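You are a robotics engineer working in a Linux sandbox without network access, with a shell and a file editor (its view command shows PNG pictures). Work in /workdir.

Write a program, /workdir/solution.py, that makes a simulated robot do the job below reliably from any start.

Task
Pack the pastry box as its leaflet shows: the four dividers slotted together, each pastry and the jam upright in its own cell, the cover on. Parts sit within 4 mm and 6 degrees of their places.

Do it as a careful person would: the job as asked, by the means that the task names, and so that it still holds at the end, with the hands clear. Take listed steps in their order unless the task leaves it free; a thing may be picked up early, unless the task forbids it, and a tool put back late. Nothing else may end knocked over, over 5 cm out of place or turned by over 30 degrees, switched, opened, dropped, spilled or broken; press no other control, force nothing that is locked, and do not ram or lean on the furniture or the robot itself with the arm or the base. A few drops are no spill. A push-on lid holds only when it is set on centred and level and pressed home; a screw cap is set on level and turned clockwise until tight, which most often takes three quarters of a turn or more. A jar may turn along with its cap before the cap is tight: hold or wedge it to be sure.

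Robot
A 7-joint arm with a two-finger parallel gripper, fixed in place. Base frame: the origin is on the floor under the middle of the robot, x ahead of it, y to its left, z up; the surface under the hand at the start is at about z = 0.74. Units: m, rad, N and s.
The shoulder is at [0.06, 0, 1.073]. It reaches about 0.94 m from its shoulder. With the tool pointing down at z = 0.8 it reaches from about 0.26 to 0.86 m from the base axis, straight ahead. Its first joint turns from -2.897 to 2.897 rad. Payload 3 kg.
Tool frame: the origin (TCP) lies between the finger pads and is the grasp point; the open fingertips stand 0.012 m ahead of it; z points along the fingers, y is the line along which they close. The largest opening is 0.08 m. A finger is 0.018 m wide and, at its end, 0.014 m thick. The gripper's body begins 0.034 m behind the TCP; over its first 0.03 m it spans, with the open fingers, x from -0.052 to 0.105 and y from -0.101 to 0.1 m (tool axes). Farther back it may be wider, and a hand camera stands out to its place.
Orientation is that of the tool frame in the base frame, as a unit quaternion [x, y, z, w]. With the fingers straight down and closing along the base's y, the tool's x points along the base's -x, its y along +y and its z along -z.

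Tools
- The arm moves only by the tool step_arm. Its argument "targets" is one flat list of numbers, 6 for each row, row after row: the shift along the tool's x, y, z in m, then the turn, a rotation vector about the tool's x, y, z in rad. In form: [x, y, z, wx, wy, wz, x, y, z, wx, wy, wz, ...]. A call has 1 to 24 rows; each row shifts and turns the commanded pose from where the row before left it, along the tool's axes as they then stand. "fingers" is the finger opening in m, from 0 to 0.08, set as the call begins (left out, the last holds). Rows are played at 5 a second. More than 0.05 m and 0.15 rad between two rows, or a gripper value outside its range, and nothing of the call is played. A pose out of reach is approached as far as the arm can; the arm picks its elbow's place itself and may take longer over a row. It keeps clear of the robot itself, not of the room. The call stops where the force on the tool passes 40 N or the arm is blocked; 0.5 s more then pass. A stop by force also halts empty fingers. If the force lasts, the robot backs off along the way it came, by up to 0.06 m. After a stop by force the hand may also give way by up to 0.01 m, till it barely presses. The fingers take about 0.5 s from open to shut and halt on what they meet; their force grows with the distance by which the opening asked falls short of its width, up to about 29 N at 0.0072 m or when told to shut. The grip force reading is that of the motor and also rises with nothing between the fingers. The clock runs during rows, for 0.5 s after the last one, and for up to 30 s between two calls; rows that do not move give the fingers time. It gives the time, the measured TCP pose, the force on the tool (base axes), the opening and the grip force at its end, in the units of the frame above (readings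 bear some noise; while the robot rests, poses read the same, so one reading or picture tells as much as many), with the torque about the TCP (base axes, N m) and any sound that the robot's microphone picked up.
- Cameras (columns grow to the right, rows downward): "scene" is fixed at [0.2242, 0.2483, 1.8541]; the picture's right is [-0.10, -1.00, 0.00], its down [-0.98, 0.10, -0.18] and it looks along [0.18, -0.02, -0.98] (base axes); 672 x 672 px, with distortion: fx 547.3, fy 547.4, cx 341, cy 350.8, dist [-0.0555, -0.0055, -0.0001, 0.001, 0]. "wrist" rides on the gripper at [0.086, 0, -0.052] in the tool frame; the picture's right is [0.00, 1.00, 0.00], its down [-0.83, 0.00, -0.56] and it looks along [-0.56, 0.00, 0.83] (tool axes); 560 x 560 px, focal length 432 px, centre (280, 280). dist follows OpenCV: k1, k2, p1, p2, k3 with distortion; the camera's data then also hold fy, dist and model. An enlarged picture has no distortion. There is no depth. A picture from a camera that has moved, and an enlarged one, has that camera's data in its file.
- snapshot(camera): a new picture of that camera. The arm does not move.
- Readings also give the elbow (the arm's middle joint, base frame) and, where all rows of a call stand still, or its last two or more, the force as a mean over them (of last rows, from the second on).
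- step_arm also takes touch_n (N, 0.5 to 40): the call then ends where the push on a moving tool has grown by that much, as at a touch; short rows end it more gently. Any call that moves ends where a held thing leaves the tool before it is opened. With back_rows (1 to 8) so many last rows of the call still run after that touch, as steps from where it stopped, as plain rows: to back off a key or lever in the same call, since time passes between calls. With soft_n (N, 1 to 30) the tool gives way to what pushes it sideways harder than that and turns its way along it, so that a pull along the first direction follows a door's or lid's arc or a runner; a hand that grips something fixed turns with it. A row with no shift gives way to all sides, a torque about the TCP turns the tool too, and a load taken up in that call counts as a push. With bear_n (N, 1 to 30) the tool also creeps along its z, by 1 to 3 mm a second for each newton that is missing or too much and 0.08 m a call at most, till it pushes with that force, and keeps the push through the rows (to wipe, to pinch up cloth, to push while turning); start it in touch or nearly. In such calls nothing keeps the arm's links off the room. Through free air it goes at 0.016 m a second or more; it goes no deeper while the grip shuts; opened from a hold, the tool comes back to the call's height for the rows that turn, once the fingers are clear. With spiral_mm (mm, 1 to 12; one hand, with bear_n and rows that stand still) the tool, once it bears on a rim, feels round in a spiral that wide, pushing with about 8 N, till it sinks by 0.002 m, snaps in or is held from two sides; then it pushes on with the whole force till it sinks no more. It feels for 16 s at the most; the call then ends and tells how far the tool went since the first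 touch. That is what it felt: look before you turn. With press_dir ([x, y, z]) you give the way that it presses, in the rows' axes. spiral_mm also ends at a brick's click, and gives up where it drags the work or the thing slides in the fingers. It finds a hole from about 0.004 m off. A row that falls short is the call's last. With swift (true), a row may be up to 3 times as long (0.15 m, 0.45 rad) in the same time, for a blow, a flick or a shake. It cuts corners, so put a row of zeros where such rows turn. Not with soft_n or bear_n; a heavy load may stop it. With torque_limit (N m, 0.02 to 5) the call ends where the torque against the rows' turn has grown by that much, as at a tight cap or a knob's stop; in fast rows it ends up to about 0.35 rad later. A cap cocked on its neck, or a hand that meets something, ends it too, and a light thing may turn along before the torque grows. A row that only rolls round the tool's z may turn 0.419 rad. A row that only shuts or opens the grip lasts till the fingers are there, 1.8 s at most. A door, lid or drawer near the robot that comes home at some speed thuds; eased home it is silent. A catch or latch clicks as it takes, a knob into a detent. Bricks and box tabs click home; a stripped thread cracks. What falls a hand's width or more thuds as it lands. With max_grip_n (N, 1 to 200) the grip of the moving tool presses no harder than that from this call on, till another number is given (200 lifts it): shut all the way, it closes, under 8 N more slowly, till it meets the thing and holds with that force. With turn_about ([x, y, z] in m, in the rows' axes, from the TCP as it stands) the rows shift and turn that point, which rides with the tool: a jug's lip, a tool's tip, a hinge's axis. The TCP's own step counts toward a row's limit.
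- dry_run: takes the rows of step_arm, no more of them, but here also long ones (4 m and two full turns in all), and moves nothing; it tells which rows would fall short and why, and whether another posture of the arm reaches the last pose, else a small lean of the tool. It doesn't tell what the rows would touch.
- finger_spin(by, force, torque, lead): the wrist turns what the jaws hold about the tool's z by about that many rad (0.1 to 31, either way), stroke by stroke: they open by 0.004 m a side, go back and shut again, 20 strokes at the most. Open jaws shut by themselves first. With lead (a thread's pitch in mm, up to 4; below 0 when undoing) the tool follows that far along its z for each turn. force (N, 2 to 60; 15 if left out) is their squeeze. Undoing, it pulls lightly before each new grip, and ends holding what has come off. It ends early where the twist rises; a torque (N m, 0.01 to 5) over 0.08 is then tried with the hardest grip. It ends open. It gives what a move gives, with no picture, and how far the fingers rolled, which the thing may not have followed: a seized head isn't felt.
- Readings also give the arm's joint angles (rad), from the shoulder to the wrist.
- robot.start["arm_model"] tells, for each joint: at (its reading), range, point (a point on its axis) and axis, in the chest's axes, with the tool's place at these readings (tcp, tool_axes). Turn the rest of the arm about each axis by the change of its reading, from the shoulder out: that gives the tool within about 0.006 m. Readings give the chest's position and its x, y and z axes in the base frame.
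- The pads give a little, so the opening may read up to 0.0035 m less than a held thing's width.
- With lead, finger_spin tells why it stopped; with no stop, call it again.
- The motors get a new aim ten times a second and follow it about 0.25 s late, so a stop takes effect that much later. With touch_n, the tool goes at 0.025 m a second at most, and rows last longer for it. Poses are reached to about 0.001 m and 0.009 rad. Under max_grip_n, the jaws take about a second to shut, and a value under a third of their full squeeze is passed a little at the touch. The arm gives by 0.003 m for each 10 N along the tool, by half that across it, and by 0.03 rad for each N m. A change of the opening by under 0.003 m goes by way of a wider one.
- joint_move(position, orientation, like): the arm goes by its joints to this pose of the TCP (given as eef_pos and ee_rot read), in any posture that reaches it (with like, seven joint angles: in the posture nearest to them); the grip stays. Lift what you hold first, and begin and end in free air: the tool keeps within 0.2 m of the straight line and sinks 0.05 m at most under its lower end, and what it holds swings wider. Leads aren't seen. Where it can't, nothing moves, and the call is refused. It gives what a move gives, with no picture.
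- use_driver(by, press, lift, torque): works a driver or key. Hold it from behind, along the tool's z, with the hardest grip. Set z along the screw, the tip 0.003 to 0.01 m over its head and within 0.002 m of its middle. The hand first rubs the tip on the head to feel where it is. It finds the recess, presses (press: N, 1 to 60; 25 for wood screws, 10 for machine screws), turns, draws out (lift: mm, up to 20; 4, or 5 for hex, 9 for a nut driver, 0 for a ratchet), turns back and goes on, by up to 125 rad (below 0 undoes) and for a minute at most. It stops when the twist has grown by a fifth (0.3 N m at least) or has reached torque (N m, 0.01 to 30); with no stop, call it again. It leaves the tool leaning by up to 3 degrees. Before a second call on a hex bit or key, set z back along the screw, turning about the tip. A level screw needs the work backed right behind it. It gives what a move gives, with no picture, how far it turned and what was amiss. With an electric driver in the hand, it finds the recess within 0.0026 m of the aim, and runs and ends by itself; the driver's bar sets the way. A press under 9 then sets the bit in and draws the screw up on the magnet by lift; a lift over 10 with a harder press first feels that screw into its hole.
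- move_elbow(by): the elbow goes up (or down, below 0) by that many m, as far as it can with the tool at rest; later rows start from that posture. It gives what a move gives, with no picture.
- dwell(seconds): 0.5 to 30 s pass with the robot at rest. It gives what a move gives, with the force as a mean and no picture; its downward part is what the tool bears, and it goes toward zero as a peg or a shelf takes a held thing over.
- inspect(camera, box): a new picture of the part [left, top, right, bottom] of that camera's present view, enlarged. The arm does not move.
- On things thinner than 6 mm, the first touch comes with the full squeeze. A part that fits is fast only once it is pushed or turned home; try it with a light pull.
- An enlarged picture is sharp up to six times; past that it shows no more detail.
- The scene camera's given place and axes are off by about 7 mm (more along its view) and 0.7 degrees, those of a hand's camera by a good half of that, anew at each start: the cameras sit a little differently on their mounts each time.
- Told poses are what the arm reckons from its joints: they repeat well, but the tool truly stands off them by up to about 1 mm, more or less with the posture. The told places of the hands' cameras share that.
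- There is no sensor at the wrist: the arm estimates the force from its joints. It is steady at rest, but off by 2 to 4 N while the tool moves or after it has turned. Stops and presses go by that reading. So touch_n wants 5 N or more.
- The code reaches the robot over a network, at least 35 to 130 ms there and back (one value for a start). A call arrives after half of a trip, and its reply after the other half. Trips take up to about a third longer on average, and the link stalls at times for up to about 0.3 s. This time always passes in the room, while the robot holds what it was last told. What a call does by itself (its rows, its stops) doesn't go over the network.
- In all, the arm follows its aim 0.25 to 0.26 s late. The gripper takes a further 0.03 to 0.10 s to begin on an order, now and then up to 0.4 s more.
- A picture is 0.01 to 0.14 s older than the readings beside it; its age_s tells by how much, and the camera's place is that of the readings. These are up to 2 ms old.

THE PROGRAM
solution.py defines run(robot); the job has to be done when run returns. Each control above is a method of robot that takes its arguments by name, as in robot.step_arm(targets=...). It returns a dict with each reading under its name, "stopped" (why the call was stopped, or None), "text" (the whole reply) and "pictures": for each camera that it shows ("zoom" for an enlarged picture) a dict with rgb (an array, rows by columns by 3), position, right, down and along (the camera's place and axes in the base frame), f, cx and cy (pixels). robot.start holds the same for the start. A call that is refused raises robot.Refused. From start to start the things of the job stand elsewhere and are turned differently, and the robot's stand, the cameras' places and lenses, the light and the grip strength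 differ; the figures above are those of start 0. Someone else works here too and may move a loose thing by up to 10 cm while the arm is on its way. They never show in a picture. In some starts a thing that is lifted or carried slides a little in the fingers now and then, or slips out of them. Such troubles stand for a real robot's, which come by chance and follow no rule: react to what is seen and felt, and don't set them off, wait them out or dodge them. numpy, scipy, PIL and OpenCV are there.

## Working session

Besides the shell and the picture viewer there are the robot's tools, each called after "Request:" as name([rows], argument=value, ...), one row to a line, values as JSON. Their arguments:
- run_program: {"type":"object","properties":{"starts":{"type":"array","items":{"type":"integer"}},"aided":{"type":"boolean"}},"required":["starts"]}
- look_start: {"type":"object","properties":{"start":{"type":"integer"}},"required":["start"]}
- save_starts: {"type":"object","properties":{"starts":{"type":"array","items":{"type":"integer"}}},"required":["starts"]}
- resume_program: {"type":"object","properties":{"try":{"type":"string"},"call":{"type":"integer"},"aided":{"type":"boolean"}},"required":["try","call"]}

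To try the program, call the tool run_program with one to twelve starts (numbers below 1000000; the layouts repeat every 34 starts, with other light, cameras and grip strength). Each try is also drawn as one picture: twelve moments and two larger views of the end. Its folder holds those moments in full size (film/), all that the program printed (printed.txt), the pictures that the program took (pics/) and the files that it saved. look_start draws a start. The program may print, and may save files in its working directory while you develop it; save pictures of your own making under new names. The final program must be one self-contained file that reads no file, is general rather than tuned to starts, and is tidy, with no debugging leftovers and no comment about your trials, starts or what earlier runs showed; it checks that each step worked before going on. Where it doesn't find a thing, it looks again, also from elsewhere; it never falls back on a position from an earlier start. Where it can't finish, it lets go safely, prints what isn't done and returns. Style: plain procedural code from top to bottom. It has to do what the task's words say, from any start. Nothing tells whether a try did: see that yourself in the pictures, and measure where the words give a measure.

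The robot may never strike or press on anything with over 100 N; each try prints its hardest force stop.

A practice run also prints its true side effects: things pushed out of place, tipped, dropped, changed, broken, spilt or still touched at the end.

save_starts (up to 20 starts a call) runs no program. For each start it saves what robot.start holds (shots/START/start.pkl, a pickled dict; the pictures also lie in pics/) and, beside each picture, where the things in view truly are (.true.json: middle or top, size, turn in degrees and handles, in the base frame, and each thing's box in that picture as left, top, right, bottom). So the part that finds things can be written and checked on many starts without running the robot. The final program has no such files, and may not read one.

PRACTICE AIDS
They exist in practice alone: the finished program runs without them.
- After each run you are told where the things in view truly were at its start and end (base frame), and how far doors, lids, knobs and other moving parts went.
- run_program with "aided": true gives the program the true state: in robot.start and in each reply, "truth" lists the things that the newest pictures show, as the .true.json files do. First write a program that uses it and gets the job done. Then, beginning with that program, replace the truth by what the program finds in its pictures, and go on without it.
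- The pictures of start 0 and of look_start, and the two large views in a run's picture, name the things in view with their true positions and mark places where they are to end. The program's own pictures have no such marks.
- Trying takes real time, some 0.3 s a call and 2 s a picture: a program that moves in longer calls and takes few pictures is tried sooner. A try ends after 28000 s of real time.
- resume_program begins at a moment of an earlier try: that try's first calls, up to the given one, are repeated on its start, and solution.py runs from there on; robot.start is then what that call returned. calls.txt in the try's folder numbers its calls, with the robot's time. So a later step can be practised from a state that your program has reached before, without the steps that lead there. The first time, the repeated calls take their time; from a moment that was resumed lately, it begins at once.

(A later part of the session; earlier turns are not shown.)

View /workdir/view/s20402.png

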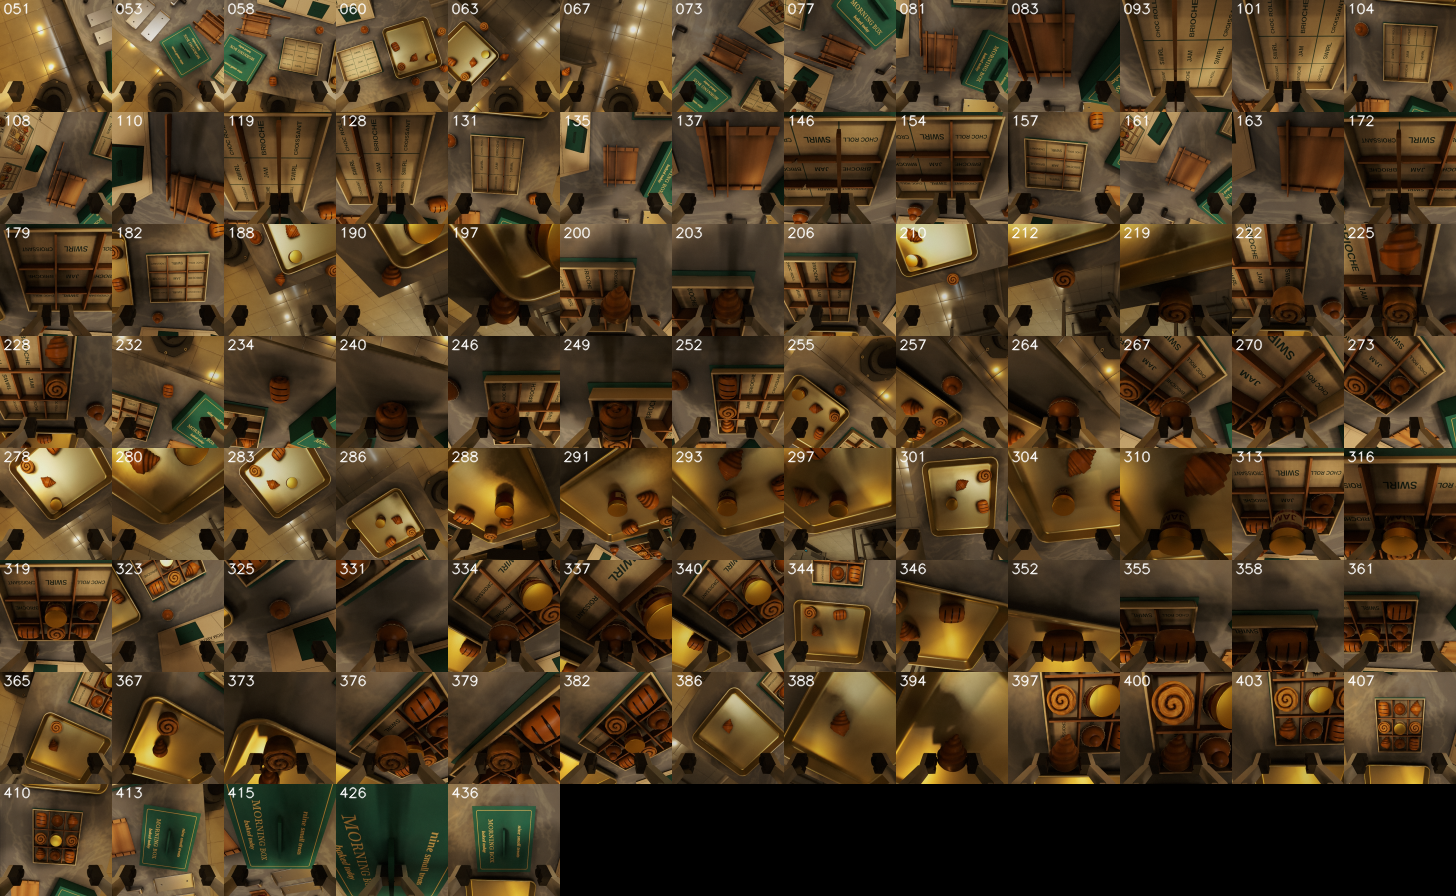

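View /workdir/view/s20404.png

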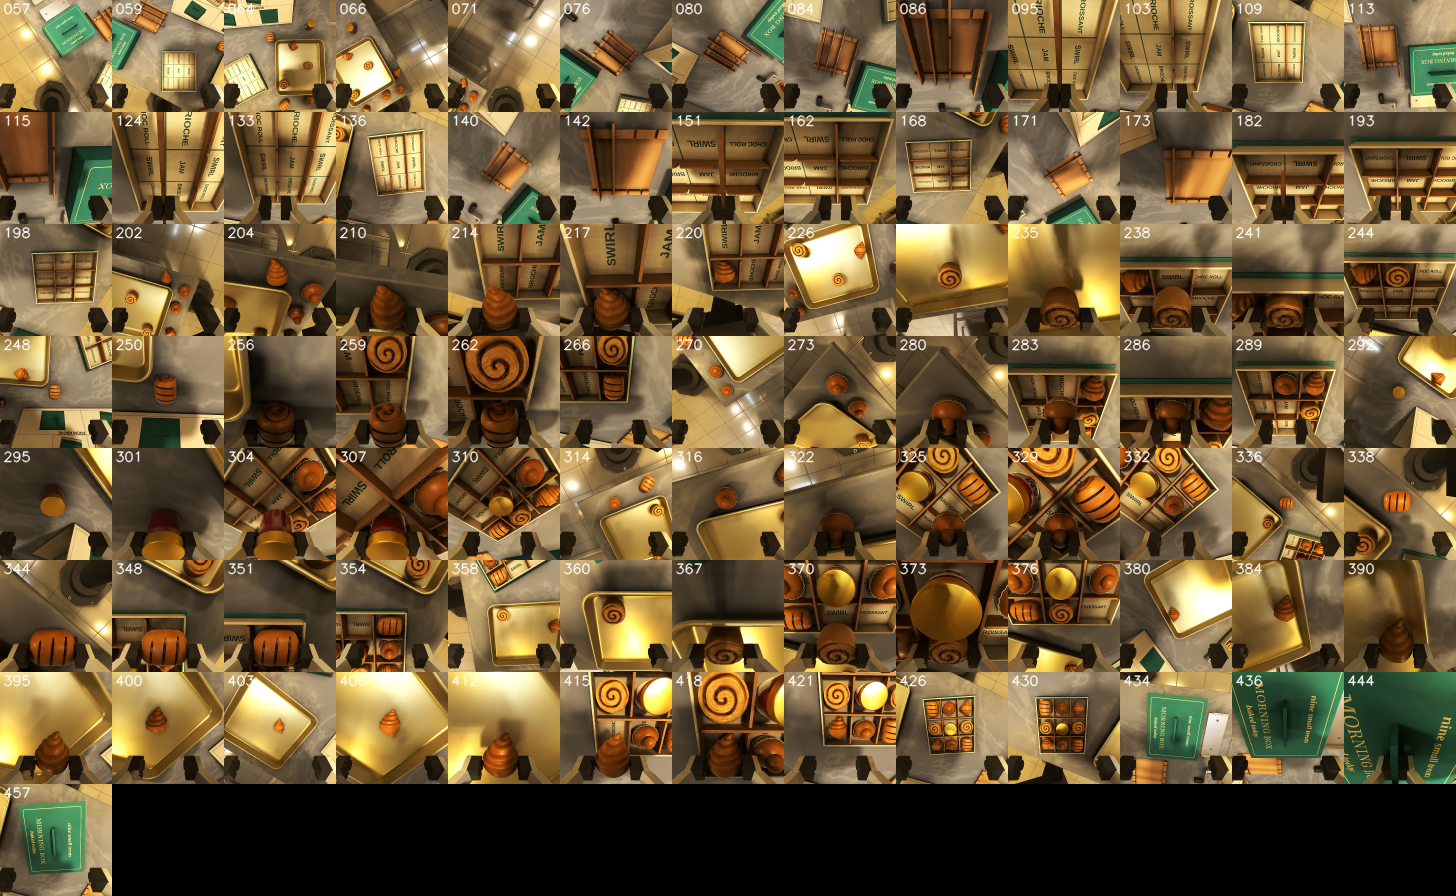

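View /workdir/view/s20413.png

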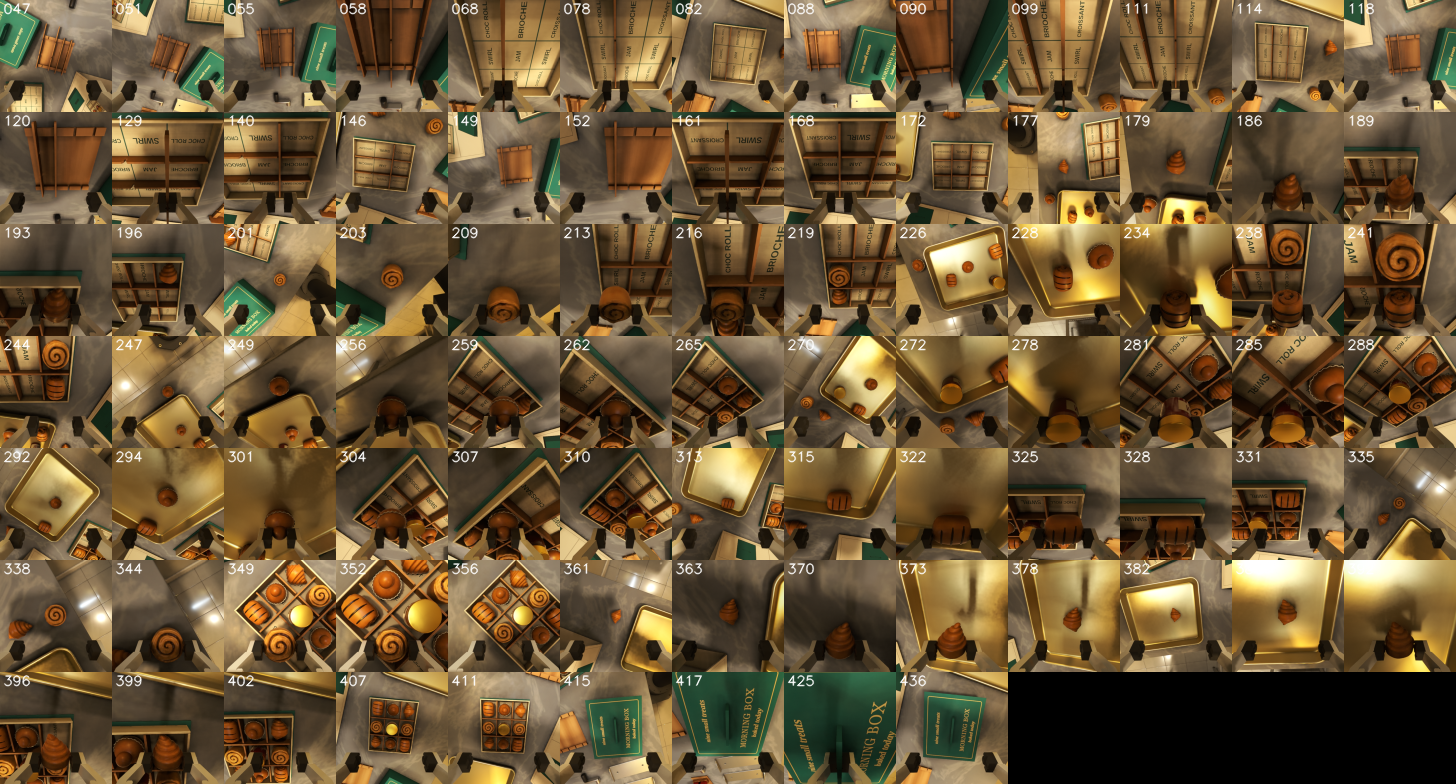

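View /workdir/view/s20417.png

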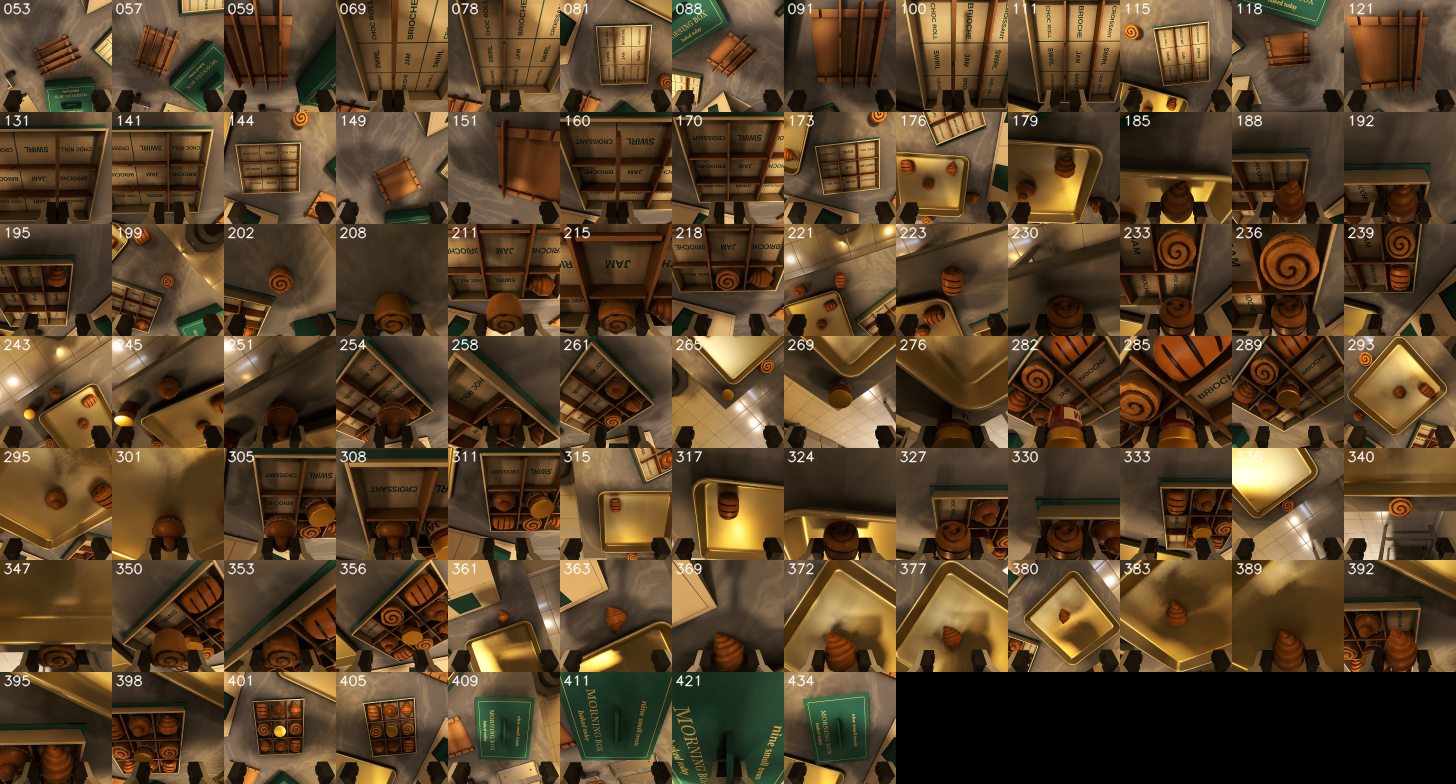

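View /workdir/view/s20422.png

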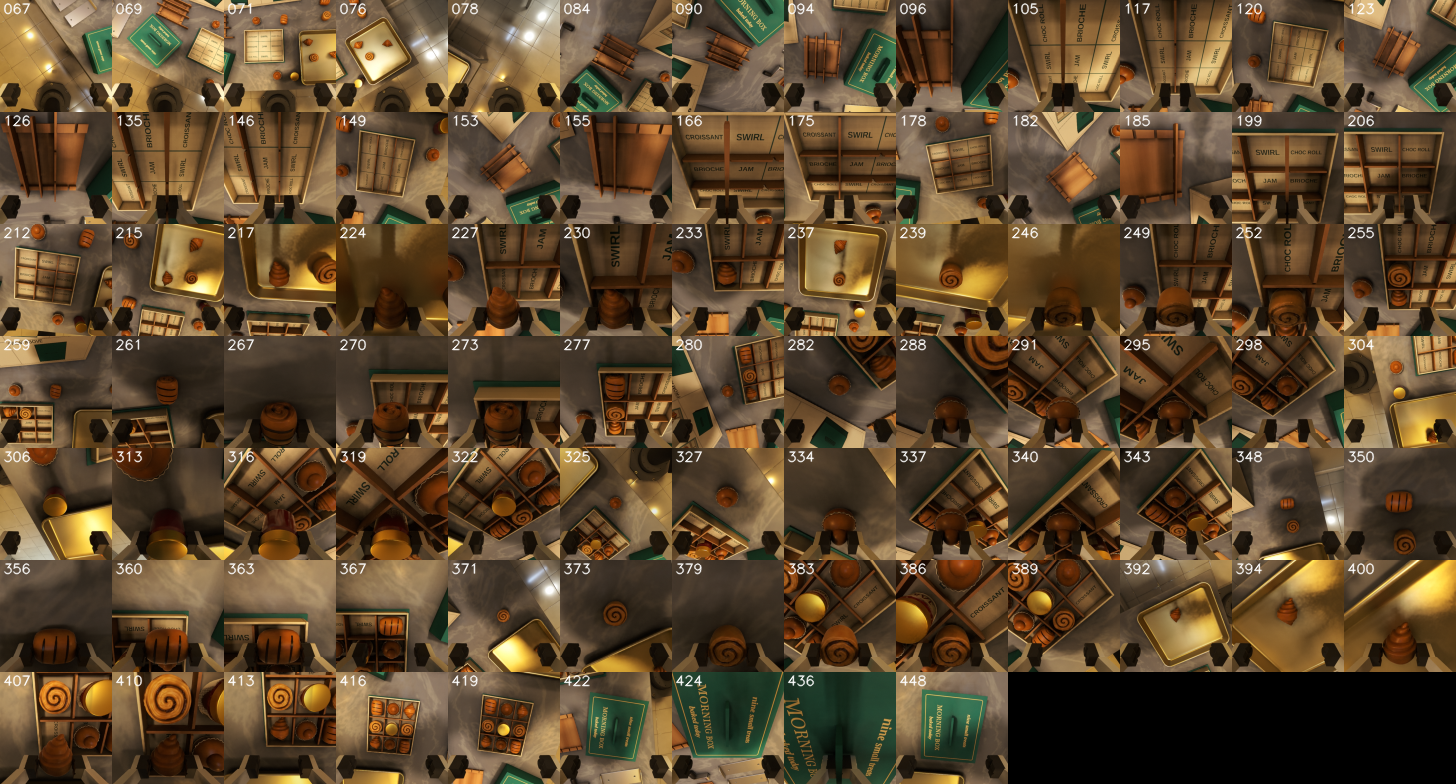

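View /workdir/view/s20425.png

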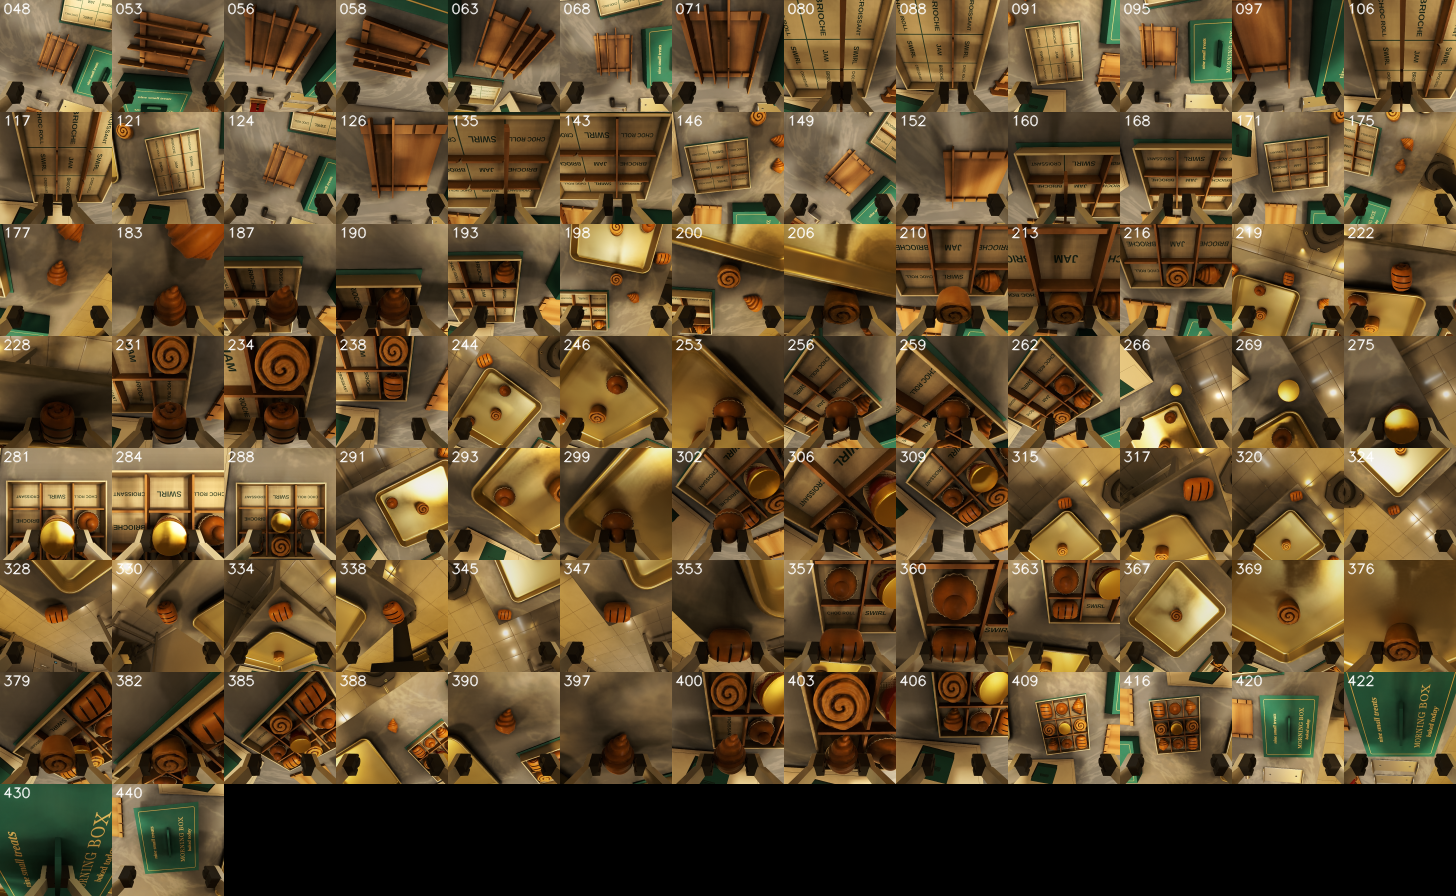

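View /workdir/view/s20430.png

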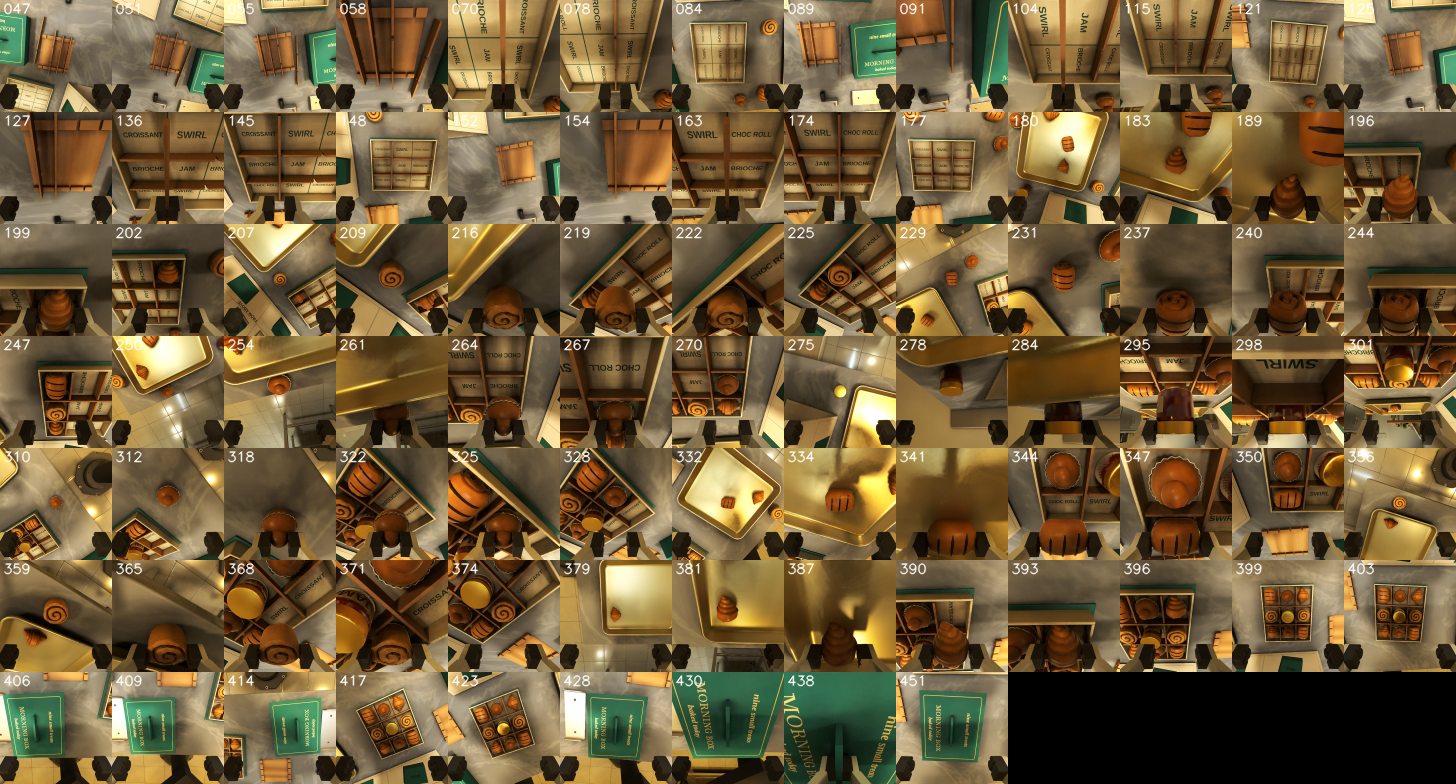

